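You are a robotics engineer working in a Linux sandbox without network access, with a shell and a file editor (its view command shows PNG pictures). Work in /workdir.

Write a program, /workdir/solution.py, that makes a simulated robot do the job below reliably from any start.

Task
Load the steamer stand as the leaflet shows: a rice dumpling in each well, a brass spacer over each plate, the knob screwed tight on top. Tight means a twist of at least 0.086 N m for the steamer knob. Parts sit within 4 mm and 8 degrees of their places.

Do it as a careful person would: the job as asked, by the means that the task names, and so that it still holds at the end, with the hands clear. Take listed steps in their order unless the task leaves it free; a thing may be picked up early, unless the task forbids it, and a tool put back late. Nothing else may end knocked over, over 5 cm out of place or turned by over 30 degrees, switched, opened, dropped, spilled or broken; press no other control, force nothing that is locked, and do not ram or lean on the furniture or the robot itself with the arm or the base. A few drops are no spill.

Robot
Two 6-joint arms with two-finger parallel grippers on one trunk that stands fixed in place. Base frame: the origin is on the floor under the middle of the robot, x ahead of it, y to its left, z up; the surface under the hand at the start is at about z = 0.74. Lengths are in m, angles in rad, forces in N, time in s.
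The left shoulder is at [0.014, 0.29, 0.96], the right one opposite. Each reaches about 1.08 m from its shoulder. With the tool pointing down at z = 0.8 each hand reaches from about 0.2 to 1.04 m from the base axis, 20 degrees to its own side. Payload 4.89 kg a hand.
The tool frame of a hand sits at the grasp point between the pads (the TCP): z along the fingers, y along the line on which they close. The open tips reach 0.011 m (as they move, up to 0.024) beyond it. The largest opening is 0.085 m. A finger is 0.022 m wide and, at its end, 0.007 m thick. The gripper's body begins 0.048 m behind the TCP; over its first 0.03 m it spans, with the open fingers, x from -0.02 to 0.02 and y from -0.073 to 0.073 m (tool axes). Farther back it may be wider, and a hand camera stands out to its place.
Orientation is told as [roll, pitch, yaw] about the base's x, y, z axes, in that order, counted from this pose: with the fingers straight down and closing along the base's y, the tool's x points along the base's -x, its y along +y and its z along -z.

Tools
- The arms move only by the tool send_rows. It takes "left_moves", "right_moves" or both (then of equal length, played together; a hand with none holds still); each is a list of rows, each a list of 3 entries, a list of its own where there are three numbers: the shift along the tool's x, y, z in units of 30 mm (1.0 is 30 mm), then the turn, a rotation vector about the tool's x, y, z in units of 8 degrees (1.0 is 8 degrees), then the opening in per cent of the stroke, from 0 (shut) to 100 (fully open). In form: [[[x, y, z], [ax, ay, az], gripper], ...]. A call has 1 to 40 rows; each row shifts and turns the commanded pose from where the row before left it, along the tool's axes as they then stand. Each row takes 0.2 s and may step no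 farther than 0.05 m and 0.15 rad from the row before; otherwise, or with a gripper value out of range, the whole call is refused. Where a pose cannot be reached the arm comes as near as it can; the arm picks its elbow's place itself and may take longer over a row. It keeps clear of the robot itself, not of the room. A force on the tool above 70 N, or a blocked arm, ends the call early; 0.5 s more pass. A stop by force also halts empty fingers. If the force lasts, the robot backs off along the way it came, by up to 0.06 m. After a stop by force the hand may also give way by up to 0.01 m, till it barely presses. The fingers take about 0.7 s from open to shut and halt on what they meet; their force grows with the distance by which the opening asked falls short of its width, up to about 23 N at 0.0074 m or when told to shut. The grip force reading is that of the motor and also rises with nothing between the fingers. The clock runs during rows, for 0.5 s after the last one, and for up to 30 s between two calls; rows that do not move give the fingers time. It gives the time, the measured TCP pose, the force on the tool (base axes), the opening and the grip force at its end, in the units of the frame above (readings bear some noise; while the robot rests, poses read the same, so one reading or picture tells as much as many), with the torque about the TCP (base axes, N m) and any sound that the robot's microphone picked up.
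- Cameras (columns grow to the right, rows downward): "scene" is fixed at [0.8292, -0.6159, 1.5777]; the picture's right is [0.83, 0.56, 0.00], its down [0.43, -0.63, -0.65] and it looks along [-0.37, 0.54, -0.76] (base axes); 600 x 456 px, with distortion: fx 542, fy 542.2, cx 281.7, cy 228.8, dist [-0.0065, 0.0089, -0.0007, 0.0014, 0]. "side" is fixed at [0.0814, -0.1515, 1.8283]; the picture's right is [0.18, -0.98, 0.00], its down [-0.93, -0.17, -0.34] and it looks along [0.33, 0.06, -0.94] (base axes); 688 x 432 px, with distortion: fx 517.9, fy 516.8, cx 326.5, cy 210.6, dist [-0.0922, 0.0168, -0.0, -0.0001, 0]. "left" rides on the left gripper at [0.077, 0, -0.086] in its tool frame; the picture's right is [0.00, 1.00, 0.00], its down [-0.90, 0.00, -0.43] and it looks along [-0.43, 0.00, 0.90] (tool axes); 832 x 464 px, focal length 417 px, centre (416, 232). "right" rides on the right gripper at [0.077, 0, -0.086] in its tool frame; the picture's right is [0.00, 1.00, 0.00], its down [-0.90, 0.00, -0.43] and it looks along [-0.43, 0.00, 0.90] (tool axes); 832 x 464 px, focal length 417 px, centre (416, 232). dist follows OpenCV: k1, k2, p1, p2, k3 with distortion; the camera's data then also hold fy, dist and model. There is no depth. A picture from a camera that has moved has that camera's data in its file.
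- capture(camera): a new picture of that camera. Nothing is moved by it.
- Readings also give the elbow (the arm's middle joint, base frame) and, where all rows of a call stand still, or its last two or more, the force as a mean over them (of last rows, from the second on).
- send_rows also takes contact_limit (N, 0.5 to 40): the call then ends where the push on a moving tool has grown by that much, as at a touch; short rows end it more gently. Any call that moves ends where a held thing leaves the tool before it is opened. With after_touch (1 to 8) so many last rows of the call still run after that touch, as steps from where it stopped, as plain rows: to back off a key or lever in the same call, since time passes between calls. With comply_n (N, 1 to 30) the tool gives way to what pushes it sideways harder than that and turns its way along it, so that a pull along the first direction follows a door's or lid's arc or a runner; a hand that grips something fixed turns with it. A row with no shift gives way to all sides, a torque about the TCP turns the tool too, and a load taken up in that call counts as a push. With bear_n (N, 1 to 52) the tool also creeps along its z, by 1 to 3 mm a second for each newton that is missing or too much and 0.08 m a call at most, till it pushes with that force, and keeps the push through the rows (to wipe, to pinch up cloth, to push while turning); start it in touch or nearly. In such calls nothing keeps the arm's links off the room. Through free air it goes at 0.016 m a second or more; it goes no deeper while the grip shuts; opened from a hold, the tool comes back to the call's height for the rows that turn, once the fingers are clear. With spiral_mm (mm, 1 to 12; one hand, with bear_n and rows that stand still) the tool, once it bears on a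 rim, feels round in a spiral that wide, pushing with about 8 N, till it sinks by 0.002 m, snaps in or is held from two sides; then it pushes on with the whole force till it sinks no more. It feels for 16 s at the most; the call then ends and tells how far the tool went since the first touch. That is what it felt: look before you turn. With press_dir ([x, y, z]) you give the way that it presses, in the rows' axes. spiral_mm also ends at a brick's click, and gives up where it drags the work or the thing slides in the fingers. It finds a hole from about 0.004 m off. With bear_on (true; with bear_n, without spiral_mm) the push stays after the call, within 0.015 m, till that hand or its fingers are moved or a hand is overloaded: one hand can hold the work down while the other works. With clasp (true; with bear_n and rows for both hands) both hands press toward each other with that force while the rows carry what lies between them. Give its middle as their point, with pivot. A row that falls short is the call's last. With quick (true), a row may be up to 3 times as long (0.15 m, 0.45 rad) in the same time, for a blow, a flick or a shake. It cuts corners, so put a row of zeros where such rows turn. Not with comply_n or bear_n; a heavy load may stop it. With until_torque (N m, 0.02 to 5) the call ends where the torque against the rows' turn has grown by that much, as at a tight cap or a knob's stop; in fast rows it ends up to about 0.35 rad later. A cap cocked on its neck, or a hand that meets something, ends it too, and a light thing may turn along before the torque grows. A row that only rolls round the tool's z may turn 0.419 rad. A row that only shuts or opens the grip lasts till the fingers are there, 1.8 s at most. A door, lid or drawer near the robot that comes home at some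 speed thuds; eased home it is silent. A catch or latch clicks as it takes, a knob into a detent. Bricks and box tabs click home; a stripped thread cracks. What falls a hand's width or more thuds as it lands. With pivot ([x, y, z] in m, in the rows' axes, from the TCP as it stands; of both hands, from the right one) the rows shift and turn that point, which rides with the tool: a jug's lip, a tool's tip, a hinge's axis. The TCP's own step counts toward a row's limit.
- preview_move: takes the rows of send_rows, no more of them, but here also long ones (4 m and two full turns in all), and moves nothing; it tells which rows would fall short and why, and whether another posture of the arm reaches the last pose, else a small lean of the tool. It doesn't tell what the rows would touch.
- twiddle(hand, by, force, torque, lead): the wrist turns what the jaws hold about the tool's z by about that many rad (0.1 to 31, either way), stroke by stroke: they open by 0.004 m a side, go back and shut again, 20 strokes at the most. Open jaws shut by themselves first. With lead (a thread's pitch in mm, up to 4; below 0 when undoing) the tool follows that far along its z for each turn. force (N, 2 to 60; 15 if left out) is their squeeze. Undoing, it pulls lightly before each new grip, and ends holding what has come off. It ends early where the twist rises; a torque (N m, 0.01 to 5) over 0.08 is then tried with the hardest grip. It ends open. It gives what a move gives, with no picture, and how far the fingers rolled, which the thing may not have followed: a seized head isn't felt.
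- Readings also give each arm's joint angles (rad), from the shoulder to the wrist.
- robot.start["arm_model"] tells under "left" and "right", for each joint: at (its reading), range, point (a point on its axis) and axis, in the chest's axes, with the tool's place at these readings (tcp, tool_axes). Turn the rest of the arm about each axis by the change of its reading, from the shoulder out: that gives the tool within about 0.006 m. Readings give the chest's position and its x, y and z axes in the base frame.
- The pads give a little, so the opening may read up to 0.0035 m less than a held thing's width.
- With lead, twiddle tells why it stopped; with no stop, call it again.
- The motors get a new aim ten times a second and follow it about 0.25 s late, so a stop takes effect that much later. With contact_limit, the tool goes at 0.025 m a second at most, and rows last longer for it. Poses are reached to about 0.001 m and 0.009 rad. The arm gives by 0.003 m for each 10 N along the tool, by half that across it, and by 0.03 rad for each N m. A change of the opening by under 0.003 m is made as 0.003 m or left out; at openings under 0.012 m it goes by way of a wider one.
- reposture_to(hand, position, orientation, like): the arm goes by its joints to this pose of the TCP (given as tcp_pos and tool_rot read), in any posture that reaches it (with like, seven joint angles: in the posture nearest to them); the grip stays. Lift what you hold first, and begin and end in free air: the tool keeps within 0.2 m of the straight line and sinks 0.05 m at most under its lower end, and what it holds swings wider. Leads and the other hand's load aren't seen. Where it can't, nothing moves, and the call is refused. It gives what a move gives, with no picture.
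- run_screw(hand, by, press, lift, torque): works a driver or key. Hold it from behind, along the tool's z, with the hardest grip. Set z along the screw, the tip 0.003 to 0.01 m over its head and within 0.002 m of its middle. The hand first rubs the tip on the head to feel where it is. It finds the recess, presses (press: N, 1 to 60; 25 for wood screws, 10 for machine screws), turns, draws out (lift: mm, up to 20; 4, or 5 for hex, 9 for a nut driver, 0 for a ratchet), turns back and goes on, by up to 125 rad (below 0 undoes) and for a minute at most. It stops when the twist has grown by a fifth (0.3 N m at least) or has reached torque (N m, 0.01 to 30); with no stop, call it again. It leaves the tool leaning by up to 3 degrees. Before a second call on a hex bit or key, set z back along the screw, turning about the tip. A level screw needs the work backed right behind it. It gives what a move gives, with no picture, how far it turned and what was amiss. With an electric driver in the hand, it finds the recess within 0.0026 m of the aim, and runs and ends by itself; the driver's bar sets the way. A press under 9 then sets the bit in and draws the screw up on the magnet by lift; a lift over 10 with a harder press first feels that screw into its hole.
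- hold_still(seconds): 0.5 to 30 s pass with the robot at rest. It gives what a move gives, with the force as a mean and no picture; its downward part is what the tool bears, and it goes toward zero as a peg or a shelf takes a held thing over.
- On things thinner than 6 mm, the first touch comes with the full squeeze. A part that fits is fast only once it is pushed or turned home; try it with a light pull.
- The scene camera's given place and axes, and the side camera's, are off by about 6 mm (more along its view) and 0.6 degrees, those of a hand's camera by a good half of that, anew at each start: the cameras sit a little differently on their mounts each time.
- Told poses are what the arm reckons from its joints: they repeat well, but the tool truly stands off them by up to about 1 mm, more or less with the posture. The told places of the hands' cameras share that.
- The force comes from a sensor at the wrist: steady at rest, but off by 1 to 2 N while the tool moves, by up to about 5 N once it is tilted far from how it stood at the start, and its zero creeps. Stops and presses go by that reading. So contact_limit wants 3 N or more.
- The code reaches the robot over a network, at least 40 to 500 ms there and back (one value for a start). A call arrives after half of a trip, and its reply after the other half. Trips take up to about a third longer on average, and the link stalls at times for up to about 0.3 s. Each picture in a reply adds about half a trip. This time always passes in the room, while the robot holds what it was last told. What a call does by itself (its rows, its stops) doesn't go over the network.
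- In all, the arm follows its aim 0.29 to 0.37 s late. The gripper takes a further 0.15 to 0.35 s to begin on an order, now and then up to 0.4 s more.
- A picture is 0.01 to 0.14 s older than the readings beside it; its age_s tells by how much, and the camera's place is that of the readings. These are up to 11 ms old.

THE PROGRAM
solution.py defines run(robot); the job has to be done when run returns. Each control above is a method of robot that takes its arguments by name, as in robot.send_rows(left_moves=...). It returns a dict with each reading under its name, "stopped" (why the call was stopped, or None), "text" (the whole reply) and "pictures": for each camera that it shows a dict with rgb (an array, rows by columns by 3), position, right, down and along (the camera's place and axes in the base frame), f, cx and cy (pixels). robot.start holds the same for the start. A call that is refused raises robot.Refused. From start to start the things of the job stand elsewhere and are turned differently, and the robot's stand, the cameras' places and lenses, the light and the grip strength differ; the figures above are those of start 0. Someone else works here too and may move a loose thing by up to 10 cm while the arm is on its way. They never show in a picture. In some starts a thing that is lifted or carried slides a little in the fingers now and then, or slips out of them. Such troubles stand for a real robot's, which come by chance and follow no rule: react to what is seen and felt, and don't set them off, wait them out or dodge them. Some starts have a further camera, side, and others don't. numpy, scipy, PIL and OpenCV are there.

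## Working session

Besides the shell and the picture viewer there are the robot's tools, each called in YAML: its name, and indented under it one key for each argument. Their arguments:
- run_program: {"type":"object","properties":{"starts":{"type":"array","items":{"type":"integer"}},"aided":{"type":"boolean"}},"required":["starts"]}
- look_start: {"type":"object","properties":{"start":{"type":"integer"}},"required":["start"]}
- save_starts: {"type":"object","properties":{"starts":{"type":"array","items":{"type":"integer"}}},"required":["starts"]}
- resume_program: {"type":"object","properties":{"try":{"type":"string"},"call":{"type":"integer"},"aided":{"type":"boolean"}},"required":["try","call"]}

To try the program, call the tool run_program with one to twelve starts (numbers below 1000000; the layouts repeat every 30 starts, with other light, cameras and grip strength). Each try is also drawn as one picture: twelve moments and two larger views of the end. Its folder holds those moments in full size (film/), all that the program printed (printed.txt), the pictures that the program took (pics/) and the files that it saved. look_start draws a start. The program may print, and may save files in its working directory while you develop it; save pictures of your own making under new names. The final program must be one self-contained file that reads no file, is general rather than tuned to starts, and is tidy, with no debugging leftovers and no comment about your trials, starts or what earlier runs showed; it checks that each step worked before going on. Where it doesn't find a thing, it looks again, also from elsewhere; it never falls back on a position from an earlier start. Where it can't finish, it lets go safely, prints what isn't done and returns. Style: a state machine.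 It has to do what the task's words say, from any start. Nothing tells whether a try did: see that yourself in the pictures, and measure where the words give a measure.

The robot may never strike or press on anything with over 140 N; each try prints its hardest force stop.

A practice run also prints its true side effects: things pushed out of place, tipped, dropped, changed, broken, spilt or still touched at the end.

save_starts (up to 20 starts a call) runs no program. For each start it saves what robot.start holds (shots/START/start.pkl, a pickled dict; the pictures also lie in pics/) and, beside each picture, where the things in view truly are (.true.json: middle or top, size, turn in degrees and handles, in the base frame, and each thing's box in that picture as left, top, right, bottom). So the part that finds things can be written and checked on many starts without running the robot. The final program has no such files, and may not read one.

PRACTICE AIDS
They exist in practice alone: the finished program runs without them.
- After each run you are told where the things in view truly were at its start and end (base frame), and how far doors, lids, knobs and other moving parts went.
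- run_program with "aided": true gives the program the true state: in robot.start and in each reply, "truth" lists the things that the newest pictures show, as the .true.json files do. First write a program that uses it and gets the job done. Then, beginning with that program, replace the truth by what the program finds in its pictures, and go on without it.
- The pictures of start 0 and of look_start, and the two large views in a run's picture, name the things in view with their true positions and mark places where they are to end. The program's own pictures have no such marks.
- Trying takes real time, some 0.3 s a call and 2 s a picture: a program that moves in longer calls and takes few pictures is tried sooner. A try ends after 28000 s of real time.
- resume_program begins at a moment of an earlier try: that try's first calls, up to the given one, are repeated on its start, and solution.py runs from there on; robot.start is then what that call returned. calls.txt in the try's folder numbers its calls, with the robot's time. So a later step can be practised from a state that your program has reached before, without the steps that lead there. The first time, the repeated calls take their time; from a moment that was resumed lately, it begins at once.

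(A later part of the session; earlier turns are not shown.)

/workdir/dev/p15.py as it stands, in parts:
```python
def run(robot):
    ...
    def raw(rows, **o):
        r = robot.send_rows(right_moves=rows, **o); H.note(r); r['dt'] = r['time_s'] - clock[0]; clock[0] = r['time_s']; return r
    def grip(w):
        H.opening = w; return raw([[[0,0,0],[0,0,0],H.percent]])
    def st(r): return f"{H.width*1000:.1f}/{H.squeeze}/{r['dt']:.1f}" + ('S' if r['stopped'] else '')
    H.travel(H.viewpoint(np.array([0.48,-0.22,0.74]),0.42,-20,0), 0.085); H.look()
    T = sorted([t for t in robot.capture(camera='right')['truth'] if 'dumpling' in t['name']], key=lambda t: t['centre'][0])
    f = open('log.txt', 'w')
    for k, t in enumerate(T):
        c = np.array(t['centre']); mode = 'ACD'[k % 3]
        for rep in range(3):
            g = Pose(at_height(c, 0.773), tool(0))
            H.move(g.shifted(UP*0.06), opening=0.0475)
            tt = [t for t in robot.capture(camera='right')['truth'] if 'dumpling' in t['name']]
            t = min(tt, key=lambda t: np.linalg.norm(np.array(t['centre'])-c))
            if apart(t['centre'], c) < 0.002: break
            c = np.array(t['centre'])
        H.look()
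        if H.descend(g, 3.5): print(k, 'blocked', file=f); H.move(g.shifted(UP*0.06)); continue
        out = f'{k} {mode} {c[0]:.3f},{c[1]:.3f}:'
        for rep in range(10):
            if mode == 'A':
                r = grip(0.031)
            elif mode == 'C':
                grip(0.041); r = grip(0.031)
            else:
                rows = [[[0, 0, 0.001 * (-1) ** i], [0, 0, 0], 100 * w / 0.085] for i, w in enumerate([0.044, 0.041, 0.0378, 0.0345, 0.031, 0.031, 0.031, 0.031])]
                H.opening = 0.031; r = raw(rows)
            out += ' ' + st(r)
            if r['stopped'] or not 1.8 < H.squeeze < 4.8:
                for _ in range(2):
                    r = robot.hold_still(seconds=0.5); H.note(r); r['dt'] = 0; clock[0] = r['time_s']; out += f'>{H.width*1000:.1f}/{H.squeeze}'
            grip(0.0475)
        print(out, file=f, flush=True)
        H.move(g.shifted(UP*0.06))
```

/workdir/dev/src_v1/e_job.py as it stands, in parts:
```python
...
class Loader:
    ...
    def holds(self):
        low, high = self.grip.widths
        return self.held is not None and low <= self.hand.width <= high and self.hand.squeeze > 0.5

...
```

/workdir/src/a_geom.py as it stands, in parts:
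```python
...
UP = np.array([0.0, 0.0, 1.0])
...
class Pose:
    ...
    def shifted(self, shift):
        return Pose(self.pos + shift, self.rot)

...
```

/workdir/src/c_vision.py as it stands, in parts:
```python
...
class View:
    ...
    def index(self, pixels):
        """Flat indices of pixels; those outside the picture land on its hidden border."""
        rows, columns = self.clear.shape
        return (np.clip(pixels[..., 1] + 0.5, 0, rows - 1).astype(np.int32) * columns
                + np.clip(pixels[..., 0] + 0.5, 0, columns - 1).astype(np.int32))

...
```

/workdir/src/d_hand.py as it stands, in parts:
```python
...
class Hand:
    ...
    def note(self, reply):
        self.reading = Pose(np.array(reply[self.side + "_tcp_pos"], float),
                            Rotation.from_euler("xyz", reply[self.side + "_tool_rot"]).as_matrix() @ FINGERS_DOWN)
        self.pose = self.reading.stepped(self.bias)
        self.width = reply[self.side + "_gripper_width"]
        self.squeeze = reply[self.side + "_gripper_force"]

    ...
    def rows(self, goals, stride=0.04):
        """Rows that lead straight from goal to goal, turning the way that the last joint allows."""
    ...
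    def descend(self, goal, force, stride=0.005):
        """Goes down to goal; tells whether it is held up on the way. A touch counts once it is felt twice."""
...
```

run_program:
  starts: [23]
  aided: true

```text
start 23: the program ran to its end; ended at 714 s after 562 calls; force stops 0; side effects: dumpling broken; dumpling broken; picture: runs/021_start23/film.png
truly, at the start (base frame, m): steamer stand middle [0.498, 0.0, 0.819], turned -92.0 degrees; steamer plate middle [0.37, 0.376, 0.762], turned -90.0 degrees; rice dumpling middle [0.309, -0.137, 0.761], turned -106.0 degrees; rice dumpling middle [0.412, -0.222, 0.761], turned 128.0 degrees; rice dumpling middle [0.412, -0.294, 0.761], turned 165.0 degrees; brass spacer middle [0.359, -0.136, 0.753], turned 36.0 degrees; steamer plate middle [0.37, 0.206, 0.762], turned -70.0 degrees; rice dumpling middle [0.472, -0.133, 0.761], turned -30.0 degrees; rice dumpling middle [0.481, -0.221, 0.761], turned 128.0 degrees; rice dumpling middle [0.515, -0.286, 0.761], turned 105.0 degrees; brass spacer middle [0.357, -0.206, 0.753], turned -177.0 degrees; steamer plate middle [0.532, 0.291, 0.762], turned -50.0 degrees; rice dumpling middle [0.574, -0.151, 0.761], turned -135.0 degrees; rice dumpling middle [0.55, -0.22, 0.761], turned 128.0 degrees; rice dumpling middle [0.576, -0.32, 0.761], turned -32.0 degrees; brass spacer middle [0.317, -0.213, 0.753], turned -38.0 degrees
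truly, at the end (base frame, m): steamer stand middle [0.498, 0.0, 0.819], turned -92.0 degrees; steamer plate middle [0.37, 0.376, 0.762], turned -90.0 degrees; rice dumpling middle [0.302, -0.135, 0.761], turned -103.0 degrees; rice dumpling middle [0.394, -0.17, 0.762], turned 145.0 degrees; rice dumpling middle [0.413, -0.29, 0.761], turned 166.0 degrees; brass spacer middle [0.355, -0.133, 0.753], turned 38.0 degrees; steamer plate middle [0.37, 0.206, 0.762], turned -70.0 degrees; rice dumpling middle [0.469, -0.126, 0.761], turned -29.0 degrees; rice dumpling middle [0.48, -0.214, 0.761], turned 136.0 degrees; rice dumpling middle [0.515, -0.279, 0.761], turned 106.0 degrees; brass spacer middle [0.356, -0.203, 0.753], turned -176.0 degrees; steamer plate middle [0.532, 0.291, 0.762], turned -50.0 degrees; rice dumpling middle [0.571, -0.142, 0.761], turned -134.0 degrees; rice dumpling middle [0.55, -0.212, 0.761], turned 136.0 degrees; rice dumpling middle [0.578, -0.319, 0.762], turned -42.0 degrees; brass spacer middle [0.316, -0.211, 0.753], turned -36.0 degrees
```

```bash
cd /workdir; cat runs/021_start23/log.txt
```

```text
0 M1: | 32.4/2.8/2.3 32.4/2.5 | 31.9/3.2/2.3 31.9/2.1 | 31.9/2.7/2.3 31.9/3.1 | 32.4/1.7/2.3S 31.9/2.5 | 31.2/0.9/2.3 31.2/1.2 | 31.6/0.9/2.3 31.6/1.4 | 30.4/2.4/2.4 30.4/2.0 | 30.7/1.9/2.3 30.7/1.6 | 30.7/1.9/2.3 30.7/1.7
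1 M2: | 32.9/3.1/2.9 32.9/2.4 | 33.1/2.8/2.4 33.1/2.5 | 31.2/4.3/2.3 31.2/4.3 | 31.9/2.9/2.3 31.9/2.3 | 32.4/0.6/3.0 32.4/1.2 | 30.4/3.1/2.4 30.4/2.9 | 30.4/2.9/2.4 30.4/2.7 | 30.7/2.5/2.3 30.7/2.3 | 31.9/1.0/2.3 31.9/1.1
2 M3: | 31.9/2.9/1.6 31.9/3.6 31.9/2.9 31.9/2.9 | 31.9/2.5/1.6 31.9/3.1 31.9/3.1 31.9/2.3 | 31.9/3.2/1.6 31.9/2.5 31.9/2.4 31.9/2.8 | 31.9/2.6/1.5 31.9/3.1 31.9/2.5 31.9/2.9 | 31.9/2.9/1.5 31.9/2.9 31.9/2.9 31.9/2.8 | 31.9/3.0/1.5 31.9/3.3 31.9/3.0 31.9/2.8 | 31.9/3.1/1.6 32.4/3.2 32.4/3.2 32.4/3.4 | 31.9/2.4/1.6 31.9/3.3 31.9/3.1 31.9/2.7 | 31.9/2.8/1.6 31.9/3.4 31.9/3.0 31.9/2.6
3 M1: | 32.9/3.6/2.4 32.9/3.6 | 32.9/3.6/2.3 32.9/3.2 | 32.9/2.7/2.3 32.9/3.0 | 32.9/2.8/2.3 32.9/3.2 | 32.9/3.4/2.3 32.9/3.0 | 32.9/3.5/2.3 32.9/2.9 | 32.9/3.0/2.4 32.9/3.4 | 32.9/3.3/2.3 32.9/3.5 | 32.9/3.3/2.3 32.9/3.4
4 M2: | 33.1/2.5/2.3 32.9/2.3 | 32.4/2.5/2.3 32.4/3.4 | 33.1/2.2/2.4 33.1/2.5 | 32.9/2.6/2.3 32.9/2.6 | 32.9/2.2/2.3 32.9/1.8 | 32.4/2.3/2.4 32.4/2.0 | 32.9/1.8/2.3 32.9/2.1 | 31.9/2.9/2.3 31.9/2.6 | 32.9/2.4/2.3 32.9/1.7
5 M3: | 31.6/3.3/1.5 31.6/3.7 31.6/3.6 31.6/3.9 | 32.4/2.2/1.6 31.9/3.1 31.9/2.9 31.9/2.9 | 31.9/2.4/1.6 31.9/2.7 31.9/2.7 31.9/3.0 | 31.9/3.3/1.5 31.9/3.0 31.9/2.5 31.9/2.6 | 31.9/3.0/1.6 31.9/2.6 31.9/2.4 31.9/3.7 | 32.4/2.5/1.6 32.4/2.7 32.4/2.6 32.4/2.8 | 31.9/2.2/1.6 31.9/2.7 31.9/3.1 31.9/2.4 | 32.4/2.8/1.6 32.4/2.3 32.4/2.9 32.4/2.6 | 31.9/3.1/1.6 31.9/2.2 31.9/2.9 31.9/2.4
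6 M1: | 32.9/3.0/2.3 32.9/2.9 | 32.4/2.9/2.3 32.4/2.8 | 32.4/2.8/2.3 32.4/3.1 | 32.4/2.9/2.3 32.4/2.8 | 32.4/2.2/2.4 32.4/2.5 | 31.9/2.7/2.3 31.9/2.8 | 31.6/3.9/2.3 31.6/3.8 | 31.9/3.1/2.4 31.9/3.2 | 31.9/3.1/2.3 31.9/3.1
7 M2: | 32.4/2.3/2.3 32.4/2.1 | 32.9/1.5/2.3 32.9/1.7 | 31.9/2.9/2.3 31.9/2.9 | 32.9/1.8/2.4 32.9/2.7 | 31.9/2.4/2.3 31.9/2.7 | 32.4/1.8/2.3 32.4/1.9 | 31.9/1.7/2.9 31.9/1.3 | 32.4/2.0/2.4 32.4/1.5 | 32.9/1.3/2.3 32.4/1.2
8 M3: | 31.9/3.5/1.8 32.4/6.1 31.9/4.4 31.9/5.0 | 29.3/21.7/1.5 30.4/18.7 30.7/6.0 30.4/4.2 | 32.4/3.9/1.6 32.4/4.3 32.4/4.2 32.4/4.0 | 32.9/4.4/1.6 32.9/4.9 32.9/4.2 32.4/4.4 | 31.9/3.1/1.6 32.9/5.1 32.9/4.9 32.9/4.2 | 32.4/2.8/1.5 32.4/3.3 32.4/3.5 32.4/3.0 | 31.9/1.3/1.5 31.9/1.3 31.9/1.4 31.9/1.1 | 31.9/3.4/1.6 31.9/2.4 31.9/2.3 31.9/2.2 | 31.9/3.2/1.5 31.9/2.9 31.9/2.6 31.9/2.8
```

```bash
cd /workdir; python3 - <<'EOF'
s=open('dev/p15.py').read()
s=s.replace("for k, t in enumerate(T):","ask = 0.031 if T[0]['centre'][1] > -0.2 else 0.0335\n    for k, t in enumerate(T[:8]):")
a=s.index("        out = f'{k} {mode}"); b=s.index("        print(out, file=f")
s=s[:a]+'''        mode = ('up', 'down', 'up3')[k % 3]
        out = f'{k} {mode} {ask}:'
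        P = lambda w: 100 * w / 0.085
        for rep in range(13):
            dz = {'up': 0.001, 'down': -0.001, 'up3': 0.003}[mode]
            H.opening = ask
            r = raw([[[0, 0, -dz/0.03], [0, 0, 0], P(ask)]]); w0 = H.width
            out += f' {H.width*1000:.1f}/{H.squeeze}' + ('S' if r['stopped'] else '') + (f"L{r['dt']:.1f}" if r['dt'] > 1.9 and rep else '')
            r = robot.hold_still(seconds=0.5); H.note(r)
            if abs(H.width - w0) > 0.0007 or H.squeeze > 6 or r['stopped']: out += f'>{H.width*1000:.1f}/{H.squeeze}'
            H.opening = 0.0475
            raw([[[0, 0, dz/0.03], [0, 0, 0], P(0.0475)]])
'''+s[b:]
open('dev/p22.py','w').write(s)
EOF
cat src/a_geom.py src/b_shapes.py src/c_vision.py src/d_hand.py dev/p22.py > solution.py
```

```text
(no output)
```

run_program:
  starts: [23,5]
  aided: true

```text
start 23: the program ran to its end; ended at 494 s after 356 calls; force stops 0; side effects: dumpling broken; dumpling broken; dumpling broken; dumpling broken; picture: runs/022_start23/film.png
truly, at the start (base frame, m): steamer stand middle [0.498, 0.0, 0.819], turned -92.0 degrees; steamer plate middle [0.37, 0.376, 0.762], turned -90.0 degrees; rice dumpling middle [0.309, -0.137, 0.761], turned -106.0 degrees; rice dumpling middle [0.412, -0.222, 0.761], turned 128.0 degrees; rice dumpling middle [0.412, -0.294, 0.761], turned 165.0 degrees; brass spacer middle [0.359, -0.136, 0.753], turned 36.0 degrees; steamer plate middle [0.37, 0.206, 0.762], turned -70.0 degrees; rice dumpling middle [0.472, -0.133, 0.761], turned -30.0 degrees; rice dumpling middle [0.481, -0.221, 0.761], turned 128.0 degrees; rice dumpling middle [0.515, -0.286, 0.761], turned 105.0 degrees; brass spacer middle [0.357, -0.206, 0.753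], turned -177.0 degrees; steamer plate middle [0.532, 0.291, 0.762], turned -50.0 degrees; rice dumpling middle [0.574, -0.151, 0.761], turned -135.0 degrees; rice dumpling middle [0.55, -0.22, 0.761], turned 128.0 degrees; rice dumpling middle [0.576, -0.32, 0.761], turned -32.0 degrees; brass spacer middle [0.317, -0.213, 0.753], turned -38.0 degrees
truly, at the end (base frame, m): steamer stand middle [0.498, 0.0, 0.819], turned -92.0 degrees; steamer plate middle [0.37, 0.376, 0.762], turned -90.0 degrees; rice dumpling middle [0.309, -0.136, 0.761], turned -105.0 degrees; rice dumpling middle [0.411, -0.221, 0.761], turned 130.0 degrees; rice dumpling middle [0.414, -0.294, 0.761], turned 165.0 degrees; brass spacer middle [0.359, -0.136, 0.753], turned 36.0 degrees; steamer plate middle [0.37, 0.206, 0.762], turned -70.0 degrees; rice dumpling middle [0.472, -0.132, 0.761], turned -30.0 degrees; rice dumpling middle [0.48, -0.22, 0.761], turned 130.0 degrees; rice dumpling middle [0.517, -0.286, 0.761], turned 105.0 degrees; brass spacer middle [0.358, -0.206, 0.753], turned -177.0 degrees; steamer plate middle [0.532, 0.291, 0.762], turned -50.0 degrees; rice dumpling middle [0.575, -0.151, 0.761], turned -135.0 degrees; rice dumpling middle [0.55, -0.22, 0.761], turned 132.0 degrees; rice dumpling middle [0.576, -0.32, 0.761], turned -32.0 degrees; brass spacer middle [0.318, -0.213, 0.753], turned -38.0 degrees

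start 5: the program ran to its end; ended at 512 s after 356 calls; force stops 0; side effects: none; picture: runs/022_start5/film.png
truly, at the start (base frame, m): steamer stand middle [0.478, 0.042, 0.819], turned -170.0 degrees; steamer plate middle [0.32, 0.422, 0.762], turned -96.0 degrees; rice dumpling middle [0.36, -0.109, 0.761], turned -22.0 degrees; rice dumpling middle [0.37, -0.175, 0.761], turned 127.0 degrees; rice dumpling middle [0.321, -0.272, 0.761], turned -65.0 degrees; brass spacer middle [0.294, -0.075, 0.753], turned -147.0 degrees; steamer plate middle [0.303, 0.253, 0.762], turned -76.0 degrees; rice dumpling middle [0.439, -0.103, 0.761], turned 90.0 degrees; rice dumpling middle [0.439, -0.175, 0.761], turned 127.0 degrees; rice dumpling middle [0.439, -0.247, 0.761], turned 164.0 degrees; brass spacer middle [0.292, -0.145, 0.753], turned 90.0 degrees; steamer plate middle [0.473, 0.321, 0.762], turned -56.0 degrees; rice dumpling middle [0.514, -0.074, 0.761], turned -50.0 degrees; rice dumpling middle [0.501, -0.163, 0.761], turned 17.0 degrees; rice dumpling middle [0.508, -0.265, 0.761], turned -127.0 degrees; brass spacer middle [0.292, -0.199, 0.753], turned 90.0 degrees
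truly, at the end (base frame, m): steamer stand middle [0.478, 0.042, 0.819], turned -170.0 degrees; steamer plate middle [0.32, 0.422, 0.762], turned -96.0 degrees; rice dumpling middle [0.36, -0.108, 0.761], turned -19.0 degrees; rice dumpling middle [0.37, -0.174, 0.761], turned 134.0 degrees; rice dumpling middle [0.319, -0.271, 0.761], turned -70.0 degrees; brass spacer middle [0.294, -0.075, 0.753], turned -147.0 degrees; steamer plate middle [0.303, 0.253, 0.762], turned -76.0 degrees; rice dumpling middle [0.439, -0.103, 0.761], turned 90.0 degrees; rice dumpling middle [0.438, -0.174, 0.761], turned 130.0 degrees; rice dumpling middle [0.441, -0.246, 0.761], turned 165.0 degrees; brass spacer middle [0.292, -0.145, 0.753], turned 90.0 degrees; steamer plate middle [0.473, 0.321, 0.762], turned -56.0 degrees; rice dumpling middle [0.514, -0.074, 0.761], turned -50.0 degrees; rice dumpling middle [0.501, -0.162, 0.761], turned 15.0 degrees; rice dumpling middle [0.507, -0.264, 0.761], turned -129.0 degrees; brass spacer middle [0.292, -0.199, 0.753], turned 90.0 degrees
```

```bash
cd /workdir; cat runs/022_start23/log.txt; echo;  cat runs/022_start5/log.txt
```

```text
0 up 0.031: 31.9/3.4 27.1/17.1>31.6/1.1 31.2/1.2 31.6/1.1 30.4/1.9 30.4/2.4 30.4/1.9 31.9/0.2S 31.2/1.3 26.4/0.0>31.9/1.1 31.2/1.1 30.4/1.8 29.3/0.1>31.6/0.5
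1 down 0.031: 28.3/19.4>33.1/8.6 34.8/0.1>33.6/0.0 31.6/2.4 31.9/2.2 31.9/2.0 31.6/2.7 31.9/2.3 31.6/2.4 31.9/1.5 31.9/1.8 31.6/2.1 31.9/2.0 31.6/2.1
2 up3 0.031: 30.7/0.7>32.4/4.0 31.9/2.1 31.9/3.5 31.9/2.7 31.9/3.0 33.6/0.0S>31.6/2.3 26.4/0.0>31.6/1.1 30.7/1.6 31.2/1.6 31.6/1.2 30.7/1.2 30.7/2.0 30.7/2.0
3 up 0.031: 32.4/3.4 32.4/3.6 32.9/3.7 32.9/3.0 32.9/4.5>37.9/0.0 31.6/1.1 31.9/0.1 31.2/2.5>31.6/6.1 31.6/1.2 33.1/0.1>31.9/0.1 31.2/0.5 32.4/0.0>31.6/0.9 33.6/0.0>31.6/1.1
4 down 0.031: 28.1/16.0>32.4/1.5 31.9/1.8 31.6/2.6 31.9/4.7>32.9/5.1 31.9/1.8 31.6/2.7 31.9/1.5 26.8/13.5>31.9/0.9 31.2/1.9 31.6/1.8 31.2/2.0 31.2/2.0 31.2/1.9
5 up3 0.031: 31.2/0.1 30.7/0.1 31.6/1.2 31.6/0.7 31.2/1.1 31.6/0.6 31.6/0.9 31.2/1.2 31.2/0.5 31.6/1.1 31.6/0.8 31.2/0.8 31.6/0.8
6 up 0.031: 32.4/4.6 32.4/3.3 32.4/3.6 32.4/5.1 31.9/3.3 32.4/3.6 32.4/3.2 32.4/2.6 32.4/3.5 32.4/2.6 32.4/3.1 32.4/2.7 32.4/2.8
7 down 0.031: 32.4/2.5 31.9/2.2 31.9/2.8 31.9/2.3 31.9/3.3 31.6/3.8 31.9/2.7 31.9/2.5 31.9/3.1 31.9/2.9 31.9/2.7 31.9/1.8 34.8/0.0>31.6/0.9

0 up 0.0335: 34.3/2.0 33.9/1.8 34.7/2.0>28.9/13.3 43.3/0.5>34.3/2.1 36.3/0.1>34.3/1.8 29.3/14.3L2.0>33.9/1.4 33.1/0.2>34.3/1.0 33.9/1.6 33.9/1.2 36.3/0.1>33.9/1.0 36.3/0.3>34.3/0.9 33.9/1.4 33.9/1.8
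1 down 0.0335: 34.3/1.8 34.3/2.1 34.3/1.4 33.9/1.8 34.7/1.3 33.9/8.4>34.7/0.5 29.6/14.5>34.7/1.0 34.3/2.1 33.1/3.6>34.3/1.6 33.9/0.7 33.9/1.1 33.9/2.1 34.3/1.7
2 up3 0.0335: 33.9/1.3 34.3/1.5 33.9/2.0 33.9/0.8>43.3/0.0 33.5/0.6 34.3/0.9 43.7/0.0>34.3/0.4 33.9/1.1 33.5/9.6 33.9/1.1 30.0/0.0>34.3/1.4 33.9/1.1 33.9/0.4
3 up 0.0335: 33.5/0.1>34.3/1.7 33.9/1.7 34.7/1.6 34.3/1.7 32.4/0.1>33.9/1.4 33.9/0.7 34.3/1.3 33.9/1.5 34.3/1.1 33.9/1.3 34.3/1.5 33.9/1.7 34.3/1.3
4 down 0.0335: 34.3/2.2 34.7/1.4 34.3/1.7 34.3/9.6 34.7/7.6 42.1/0.0>32.8/22.1 34.7/1.1 33.9/2.2 34.3/1.3 34.3/1.5 34.7/1.4 33.9/9.4 33.1/6.1>34.3/1.8
5 up3 0.0335: 30.0/0.1>34.3/1.0 33.9/1.1 33.5/10.8 33.9/1.0 28.5/12.9>33.9/1.4 28.9/0.0>34.3/0.9 33.5/1.4 33.9/1.7 35.5/0.0>33.9/1.1 32.0/5.2>33.5/1.4 33.9/0.7 29.6/0.1>34.3/0.9 33.5/0.7
6 up 0.0335: 33.9/1.1 29.3/15.4>33.9/1.0 35.9/0.0>33.9/1.1 37.1/0.2>33.9/1.3 33.9/7.2 33.5/1.4 33.9/1.3 32.4/0.0>33.9/0.8 34.3/4.2 33.9/1.2 33.1/8.4 33.9/0.8 28.5/13.6>33.9/0.8
7 down 0.0335: 34.7/1.8 34.3/2.1 34.3/0.3 34.3/2.2 34.7/1.3 34.3/1.5 33.1/7.0>34.3/1.7 34.3/0.9 34.3/1.9 34.7/1.8 34.3/9.7 34.7/1.5>30.0/15.2 34.3/1.5
```

```bash
cd /workdir; for r in 014_start0 014_start5 014_start23 014_start13; do echo $r $(grep -A1 -E "^carry \[(plate|spacer)" runs/$r/log.txt | grep -o " [lr] \[.*g=[0-9.]*" | sed 's/\[.*\]//' | tr '\n' ' '); done; python3 - <<'EOF'
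s=open('dev/p15.py').read()
s=s.replace("for k, t in enumerate(T):","for k, t in enumerate(T[:8]):")
a=s.index("        if H.descend(g, 3.5)"); b=s.index("        print(out, file=f")
s=s[:a]+'''        mode, ask = (('wedge', 0.034), ('light', 0.035), ('wedge', 0.0325), ('light', 0.0356))[k % 4]
        out = f'{k} {mode} {ask}:'
        g = g.shifted(np.array([-0.001, -0.001, 0]))
        for rep in range(7):
            if mode == 'wedge':
                raw(H.rows([g.shifted(UP*0.024)], 0.02)); r = grip(ask); f0 = r['right_force'][2]
                r = raw(H.rows([g], 0.004), contact_limit=12)
                out += f" | F={r['right_force'][2]-f0:.1f} z={1000*(H.pose.pos[2]-g.pos[2]):.1f} "
            else:
                raw(H.rows([g], 0.01)); r = grip(ask); out += ' | '
            out += f'{H.width*1000:.1f}/{H.squeeze}' + ('S' if r['stopped'] else '')
            r = raw(H.rows([g.shifted(UP*0.03)], 0.015)); out += f' ^{H.width*1000:.1f}/{H.squeeze}' + ('S' if r['stopped'] else '')
            if rep in (0, 6):
                tt = [t for t in robot.capture(camera='right')['truth'] if 'dumpling' in t['name']]
                t = min(tt, key=lambda t: np.linalg.norm(np.array(t['centre'])-c)); out += f" dz={1000*(t['centre'][2]-c[2]):.0f} tilt={t['tilt']}"
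            raw(H.rows([g.shifted(UP*0.008), g.shifted(UP*0.002)], 0.015), contact_limit=3); grip(0.0475)
'''+s[b:]
open('dev/p23.py','w').write(s)
EOF
cat src/a_geom.py src/b_shapes.py src/c_vision.py src/d_hand.py dev/p23.py > solution.py
```

```text
014_start0 l w=24.0 g=22.8 r w=21.6 g=22.9 l w=0.0 g=13.4 l w=21.9 g=22.6 r w=21.9 g=22.3 l w=24.0 g=22.3
014_start5 l w=24.2 g=31.1 r w=20.3 g=31.1 l w=23.8 g=30.7 r w=21.8 g=30.8 l w=23.8 g=30.9
014_start23 l w=22.3 g=31.1 r w=20.4 g=30.6 l w=23.2 g=31.2 r w=21.6 g=30.5 l w=22.3 g=30.7
014_start13 l w=24.1 g=25.8
```

run_program:
  starts: [23,5]
  aided: true

```text
start 23: the program ran to its end; ended at 466 s after 360 calls; force stops 0; side effects: none; picture: runs/023_start23/film.png
truly, at the start (base frame, m): steamer stand middle [0.498, 0.0, 0.819], turned -92.0 degrees; steamer plate middle [0.37, 0.376, 0.762], turned -90.0 degrees; rice dumpling middle [0.309, -0.137, 0.761], turned -106.0 degrees; rice dumpling middle [0.412, -0.222, 0.761], turned 128.0 degrees; rice dumpling middle [0.412, -0.294, 0.761], turned 165.0 degrees; brass spacer middle [0.359, -0.136, 0.753], turned 36.0 degrees; steamer plate middle [0.37, 0.206, 0.762], turned -70.0 degrees; rice dumpling middle [0.472, -0.133, 0.761], turned -30.0 degrees; rice dumpling middle [0.481, -0.221, 0.761], turned 128.0 degrees; rice dumpling middle [0.515, -0.286, 0.761], turned 105.0 degrees; brass spacer middle [0.357, -0.206, 0.753], turned -177.0 degrees; steamer plate middle [0.532, 0.291, 0.762], turned -50.0 degrees; rice dumpling middle [0.574, -0.151, 0.761], turned -135.0 degrees; rice dumpling middle [0.55, -0.22, 0.761], turned 128.0 degrees; rice dumpling middle [0.576, -0.32, 0.761], turned -32.0 degrees; brass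 spacer middle [0.317, -0.213, 0.753], turned -38.0 degrees
truly, at the end (base frame, m): steamer stand middle [0.498, 0.0, 0.819], turned -92.0 degrees; steamer plate middle [0.37, 0.376, 0.762], turned -90.0 degrees; rice dumpling middle [0.306, -0.138, 0.761], turned -105.0 degrees; rice dumpling middle [0.414, -0.223, 0.761], turned 135.0 degrees; rice dumpling middle [0.412, -0.294, 0.761], turned 165.0 degrees; brass spacer middle [0.359, -0.136, 0.753], turned 36.0 degrees; steamer plate middle [0.37, 0.206, 0.762], turned -70.0 degrees; rice dumpling middle [0.473, -0.134, 0.761], turned -29.0 degrees; rice dumpling middle [0.478, -0.221, 0.761], turned 135.0 degrees; rice dumpling middle [0.515, -0.286, 0.761], turned 105.0 degrees; brass spacer middle [0.358, -0.206, 0.753], turned -177.0 degrees; steamer plate middle [0.532, 0.291, 0.762], turned -50.0 degrees; rice dumpling middle [0.573, -0.152, 0.761], turned -135.0 degrees; rice dumpling middle [0.547, -0.221, 0.761], turned 135.0 degrees; rice dumpling middle [0.576, -0.32, 0.761], turned -32.0 degrees; brass spacer middle [0.318, -0.213, 0.753], turned -38.0 degrees

start 5: the program ran to its end; ended at 478 s after 362 calls; force stops 0; side effects: none; picture: runs/023_start5/film.png
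truly, at the start (base frame, m): steamer stand middle [0.478, 0.042, 0.819], turned -170.0 degrees; steamer plate middle [0.32, 0.422, 0.762], turned -96.0 degrees; rice dumpling middle [0.36, -0.109, 0.761], turned -22.0 degrees; rice dumpling middle [0.37, -0.175, 0.761], turned 127.0 degrees; rice dumpling middle [0.321, -0.272, 0.761], turned -65.0 degrees; brass spacer middle [0.294, -0.075, 0.753], turned -147.0 degrees; steamer plate middle [0.303, 0.253, 0.762], turned -76.0 degrees; rice dumpling middle [0.439, -0.103, 0.761], turned 90.0 degrees; rice dumpling middle [0.439, -0.175, 0.761], turned 127.0 degrees; rice dumpling middle [0.439, -0.247, 0.761], turned 164.0 degrees; brass spacer middle [0.292, -0.145, 0.753], turned 90.0 degrees; steamer plate middle [0.473, 0.321, 0.762], turned -56.0 degrees; rice dumpling middle [0.514, -0.074, 0.761], turned -50.0 degrees; rice dumpling middle [0.501, -0.163, 0.761], turned 17.0 degrees; rice dumpling middle [0.508, -0.265, 0.761], turned -127.0 degrees; brass spacer middle [0.292, -0.199, 0.753], turned 90.0 degrees
truly, at the end (base frame, m): steamer stand middle [0.478, 0.042, 0.819], turned -170.0 degrees; steamer plate middle [0.32, 0.422, 0.762], turned -96.0 degrees; rice dumpling middle [0.36, -0.109, 0.761], turned -15.0 degrees; rice dumpling middle [0.358, -0.226, 0.761], turned 135.0 degrees; rice dumpling middle [0.319, -0.272, 0.761], turned -75.0 degrees; brass spacer middle [0.294, -0.075, 0.753], turned -147.0 degrees; steamer plate middle [0.303, 0.253, 0.762], turned -76.0 degrees; rice dumpling middle [0.438, -0.104, 0.761], turned 90.0 degrees; rice dumpling middle [0.438, -0.175, 0.761], turned 135.0 degrees; rice dumpling middle [0.441, -0.247, 0.761], turned 165.0 degrees; brass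 spacer middle [0.292, -0.145, 0.753], turned 90.0 degrees; steamer plate middle [0.473, 0.321, 0.762], turned -56.0 degrees; rice dumpling middle [0.514, -0.074, 0.761], turned -50.0 degrees; rice dumpling middle [0.496, -0.164, 0.761], turned 15.0 degrees; rice dumpling middle [0.508, -0.265, 0.761], turned -130.0 degrees; brass spacer middle [0.292, -0.199, 0.753], turned 90.0 degrees
```

```bash
cd /workdir; cat runs/023_start23/log.txt; echo;  cat runs/023_start5/log.txt
```

```text
0 wedge 0.034: | F=0.1 z=-0.3 34.8/1.5 ^34.3/0.4 dz=31 tilt=1 | F=2.5 z=0.7 34.8/1.3 ^34.3/0.3 | F=0.8 z=0.6 34.3/0.9 ^34.3/0.1 | F=3.6 z=0.1 34.8/2.2 ^33.6/0.0 | F=2.8 z=0.6 34.3/1.8 ^34.3/0.6 | F=3.0 z=0.6 32.9/1.6 ^32.9/1.8 | F=2.6 z=0.1 34.3/1.9 ^34.0/1.3 dz=30 tilt=1
1 light 0.035: | 35.5/0.7 ^35.5/1.0 dz=31 tilt=0 | 34.3/1.3 ^34.0/1.8 | 35.2/1.1 ^35.2/0.5 | 35.2/0.6 ^35.2/0.8 | 35.2/0.1 ^35.2/0.1 | 35.5/0.3 ^35.2/0.5 | 35.5/0.6 ^35.5/0.1 dz=30 tilt=1
2 wedge 0.0325: | F=-0.1 z=13.5 32.9/1.8S ^32.4/0.1 dz=0 tilt=0 | F=0.8 z=15.0 32.9/0.7S ^32.4/0.1 | F=1.5 z=14.7 33.1/1.6S ^32.4/0.1 | F=-0.2 z=13.3 32.9/2.8S ^32.9/0.0S | F=5.4 z=1.5 33.1/3.2 ^32.9/1.2 | F=1.6 z=1.8 27.1/12.4S ^32.4/0.1S | F=1.3 z=1.3 32.4/0.1S ^32.9/1.3 dz=30 tilt=0
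3 light 0.0356: | 36.0/0.5 ^36.0/0.4 dz=29 tilt=1 | 36.0/0.5 ^36.0/0.3 | 36.0/0.2 ^36.0/0.1 | 36.4/0.2 ^36.4/0.4 | 36.4/0.8 ^36.4/0.3 | 35.5/0.7 ^35.5/0.7 | 36.0/0.4 ^36.0/0.4 dz=31 tilt=1
4 wedge 0.034: | F=-1.3 z=12.2 34.0/1.2S ^34.0/0.8 dz=22 tilt=0 | F=3.4 z=2.0 34.8/2.0 ^34.3/1.3 | F=0.7 z=-0.2 35.2/1.3 ^34.8/0.4 | F=3.8 z=1.3 34.8/2.4 ^34.0/1.1 | F=3.8 z=1.2 34.8/2.1 ^34.3/0.9 | F=1.1 z=-0.3 34.8/1.6 ^34.3/0.6 | F=3.6 z=1.5 34.8/1.7 ^34.8/1.1 dz=29 tilt=0
5 light 0.035: | 35.5/0.1 ^35.5/0.3 dz=31 tilt=1 | 35.5/0.0 ^35.5/0.0 | 34.8/0.3 ^34.8/0.1 | 35.2/0.8 ^35.2/0.3 | 35.2/0.0 ^35.2/0.8 | 35.2/0.3 ^35.2/0.2 | 35.5/0.8 ^35.2/0.6 dz=30 tilt=1
6 wedge 0.0325: | F=1.0 z=14.5 33.1/2.1S ^32.4/0.0 dz=0 tilt=0 | F=0.9 z=13.9 33.6/2.6S ^32.9/0.0S | F=1.0 z=14.4 33.1/1.0S ^32.9/0.0 | F=0.0 z=12.7 32.4/4.6S ^31.9/1.9 | F=-0.4 z=13.2 32.4/0.3S ^32.4/0.1 | F=1.1 z=13.8 33.6/2.9S ^33.1/1.6 | F=0.8 z=14.4 33.1/3.2S ^31.9/0.0 dz=0 tilt=0
7 light 0.0356: | 35.5/0.5 ^35.5/0.6 dz=30 tilt=0 | 35.5/0.5 ^35.5/0.0 | 35.5/0.2 ^35.5/0.1 | 35.5/0.0 ^35.5/0.0 | 35.5/0.2 ^35.5/0.3 | 35.5/0.3 ^35.5/0.0 | 35.5/0.2 ^35.5/0.0 dz=0 tilt=0

0 wedge 0.034: | F=3.1 z=0.6 34.7/2.6 ^34.7/0.5 dz=30 tilt=0 | F=0.1 z=9.8 33.9/1.2S ^33.9/0.9 | F=2.3 z=1.1 34.3/1.5 ^34.3/1.0 | F=-0.1 z=0.1 32.4/3.2 ^35.1/0.0 | F=3.8 z=0.3 34.7/1.8 ^34.3/0.1 | F=2.2 z=0.4 34.3/1.3 ^34.3/0.9 | F=3.1 z=0.0 34.7/1.7 ^34.3/0.3 dz=30 tilt=1
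1 light 0.035: | 35.5/0.8 ^35.5/0.7 dz=30 tilt=1 | 35.1/0.0S ^35.5/0.6 | 35.5/0.9 ^35.5/0.6 | 35.5/0.0 ^35.5/0.2 | 35.1/0.9 ^35.1/0.6 | 35.1/0.7 ^35.1/0.5 | 35.1/0.7 ^35.1/0.2 dz=31 tilt=1
2 wedge 0.0325: | F=0.2 z=14.5 33.1/1.7S ^32.4/0.0 dz=0 tilt=0 | F=1.5 z=14.1 33.9/2.9S ^32.4/0.1S | F=0.4 z=14.8 33.1/1.5S ^32.4/0.0 | F=1.3 z=14.2 33.1/1.8S ^32.4/0.0 | F=-0.2 z=13.6 33.1/2.0S ^33.1/1.0 | F=1.6 z=14.4 32.8/1.9S ^32.0/0.0 | F=0.1 z=13.5 33.1/2.0S ^32.4/0.0 dz=0 tilt=0
3 light 0.0356: | 35.5/1.0 ^35.5/0.7 dz=31 tilt=1 | 35.9/0.5 ^35.9/0.5 | 35.9/0.7 ^35.9/0.7 | 36.3/0.8 ^36.3/0.2 | 36.3/0.2 ^36.3/0.5 | 36.3/0.5 ^36.3/0.5 | 35.5/0.6 ^35.5/0.5 dz=30 tilt=0
4 wedge 0.034: | F=0.6 z=-0.4 34.7/1.0 ^34.7/0.5 dz=31 tilt=0 | F=3.3 z=0.5 35.1/1.5 ^34.3/1.6 | F=2.9 z=0.2 34.7/2.4 ^34.3/0.1 | F=-0.5 z=-0.3 34.7/1.1 ^34.7/0.7 | F=3.6 z=0.7 34.3/2.7 ^33.9/0.9 | F=2.4 z=0.2 34.3/1.3 ^34.3/1.0 | F=4.8 z=1.1 34.7/1.5 ^34.3/0.0 dz=0 tilt=0
5 light 0.035: | 35.1/0.3 ^35.1/0.3 dz=31 tilt=0 | 35.1/0.4 ^35.1/0.4 | 35.1/0.7 ^35.1/0.8 | 35.5/0.6 ^35.5/0.0 | 35.5/0.1 ^35.5/0.4 | 35.5/0.3 ^35.5/0.2 | 35.5/0.3 ^35.5/0.0 dz=0 tilt=0
6 wedge 0.0325: | F=-0.2 z=13.0 33.1/1.6S ^33.1/1.5 dz=20 tilt=0 | F=0.3 z=13.9 32.8/1.9S ^32.8/0.7 | F=-0.6 z=18.6 32.8/0.0S ^32.8/0.1 | F=-0.3 z=13.4 32.8/2.2S ^32.0/0.1 | F=0.3 z=14.3 32.8/1.6S ^32.0/0.1 | F=3.0 z=13.6 32.8/1.7S ^32.4/0.1 | F=1.0 z=13.6 33.1/3.1S ^32.4/0.1 dz=0 tilt=0
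7 light 0.0356: | 35.9/0.4 ^35.9/0.6 dz=32 tilt=1 | 35.9/0.8 ^35.9/0.7 | 35.9/0.2 ^35.9/0.5 | 35.9/0.3 ^35.9/0.1 | 36.3/0.3 ^36.3/0.6 | 35.5/0.9 ^35.5/0.6 | 35.5/0.7 ^35.5/0.6 dz=30 tilt=1
```

```bash
cd /workdir
sed -n 628,692p runs/014_start5/log.txt | cut -c1-200; echo ......; sed -n 812,831p runs/014_start0/log.txt | cut -c1-260
```

```text
      top [479.8  40.2 843.8] yaw=-166.5 err=[ 0.7 -0.8 -0.2] tilt=0 dyaw=0.5
      fit dumpling m=1.00 sh=1.00 sp=0 p=[438.5  29.5 846.4] lean=0.0 err=[ 0.5 -1.5 -0.1] tilt=1 OK
      fit dumpling m=0.28 sh=1.00 sp=0 p=[510.   17.6 846.3] lean=0.0 err=[-11.  -33.4  45.8] tilt=0 no
      fit dumpling m=0.91 sh=1.00 sp=0 p=[491.6  80.8 846.4] lean=0.0 err=[ 0.6 -0.2 -0.1] tilt=1 OK
      wells {0: array([ 0.1, -0.8,  0.3]), 2: array([-0.3, -0.1,  0. ])} last 2 53
find_part [dumpling of tier 3] t=572.0 call=365 cpu=45
    #366 t=574.7 r [ 393.1 -175.1 1050.4] w=85.0 g=0.0 Fz=-1.7 
    #367 look right yaw=-0
      detect dumpling 0.61@0.319,-0.277
      detect spacer 0.87@0.292,-0.200
      detect knob 0.84@0.233,-0.205
plan [dumpling of tier 3] t=574.7 call=367 cpu=47
  !! Trouble no grasp is within reach
recover [dumpling of tier 3] t=574.7 call=367 cpu=47
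    #368 t=578.1 r [ 393.1 -174.9 1050.4] w=85.0 g=0.1 Fz=-2.1 
find_part [dumpling of tier 3] t=578.1 call=368 cpu=47
    #369 t=579.1 r [ 393.2 -175.9 1050.4] w=85.0 g=0.1 Fz=-1.8 
    #370 look right yaw=-0
      detect dumpling 0.56@0.319,-0.278
      detect spacer 0.87@0.292,-0.200
      detect knob 0.86@0.233,-0.205
plan [dumpling of tier 3] t=579.1 call=370 cpu=50
  !! Trouble no grasp is within reach
recover [dumpling of tier 3] t=579.1 call=370 cpu=50
    #371 t=582.6 r [ 393.1 -175.8 1050.4] w=85.0 g=0.0 Fz=-2.0 
find_part [dumpling of tier 3] t=582.6 call=371 cpu=50
    #372 t=583.6 r [ 394.2 -175.5 1050.4] w=85.0 g=0.1 Fz=-1.2 
    #373 look right yaw=0
      detect dumpling 0.64@0.321,-0.274
      detect spacer 0.95@0.292,-0.200
      detect knob 0.83@0.233,-0.205
plan [dumpling of tier 3] t=583.6 call=373 cpu=52
  !! Trouble no grasp is within reach
recover [dumpling of tier 3] t=583.6 call=373 cpu=52
    #374 t=587.1 r [ 394.2 -175.5 1050.4] w=85.0 g=0.0 Fz=-1.2 
find_part [dumpling of tier 3] t=587.1 call=374 cpu=52
    #375 t=588.0 r [ 392.8 -174.6 1050.4] w=85.0 g=0.1 Fz=-1.9 
    #376 look right yaw=0
      detect dumpling 0.62@0.319,-0.277 0.56@0.232,-0.202
      detect spacer 0.78@0.292,-0.200
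      detect knob 0.82@0.234,-0.205
    #377 t=592.0 r [ 381.6 -219.7 1051.1] w=85.0 g=0.0 Fz=-2.1 
    #378 look right yaw=-0
      detect dumpling 0.72@0.321,-0.273 0.53@0.301,-0.198
      detect spacer 0.82@0.293,-0.200
      detect knob 0.82@0.233,-0.205 0.56@0.294,-0.201
    #379 t=596.9 r [ 383.6   21.9 1049.7] w=85.0 g=0.0 Fz=-2.3 
    #380 look right yaw=-0
      detect dumpling 0.78@0.321,-0.276
      detect spacer 
      detect knob 0.81@0.233,-0.202
    #381 t=602.0 r [ 601.9 -220.6 1051.3] w=85.0 g=0.1 Fz=-2.1 
    #382 look right yaw=-0
      detect dumpling 0.69@0.651,0.169 0.64@0.679,0.035 0.61@0.663,-0.003 0.60@0.769,0.149 0.57@0.754,0.130 0.52@0.503,-0.592
      detect spacer 
      detect knob 
plan [dumpling of tier 3] t=602.0 call=382 cpu=62
      grasp p=[ 502.4 -596.2  769.6] yaw=-40 twist=-2 well=1 seat_yaw=-27 gap=30.0
pick [dumpling of tier 3] t=602.0 call=384 cpu=62
    #385 t=608.6 r [ 501.3 -594.4  814.3] w=48.0 g=0.1 Fz=0.0 
    #386 look right yaw=-40
      fit dumpling m=0.50 sh=1.00 sp=0 p=[ 503.2 -594.5  740.1] lean=0.0 err=[ 182.2 -322.5   -3.4] tilt=0 no
  !! Trouble the part is not where it was
recover [dumpling of tier 3] t=608.6 call=386 cpu=62
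    #387 t=611.3 r [ 501.5 -595.   961.4] w=48.0 g=0.1 Fz=-1.1 
......
    #500 t=925.0 r [ 443.  -227.  1048.9] w=84.9 g=0.0 Fz=0.9 
    #501 look right yaw=0
      detect dumpling 
      detect spacer 
      detect knob 0.68@0.283,-0.184
      fallen spacer 
    #502 t=936.3 r [ 384.1 -220.  1051. ] w=84.9 g=0.0 Fz=1.2 
    #503 look right yaw=-0
      detect dumpling 0.58@0.314,-0.121 0.55@0.223,-0.174
      detect spacer 0.85@0.340,-0.250
      detect knob 0.81@0.282,-0.183
      fallen spacer 
inspect [spacer of tier 3] t=936.3 call=503 cpu=171
    #507 t=952.5 r [ 384.1 -205.5  825. ] w=84.9 g=0.1 Fz=1.5 
    #508 look right yaw=-135
    #509 t=957.5 r [ 298.4 -207.   825.3] w=84.9 g=0.0 Fz=-0.6 
    #510 look right yaw=-45
    #511 t=960.9 r [ 319.  -242.1  960.1] w=84.9 g=0.1 Fz=-1.4 {'right hand out of reach, approached as far as the arm can': "row 12 (row 12: the arm would meet the robot's body; short by 0.005 m and 0.122 rad)"}
  !! Trouble the right hand fell short of its pose
recover [spacer of tier 3] t=960.9 call=511 cpu=171
```

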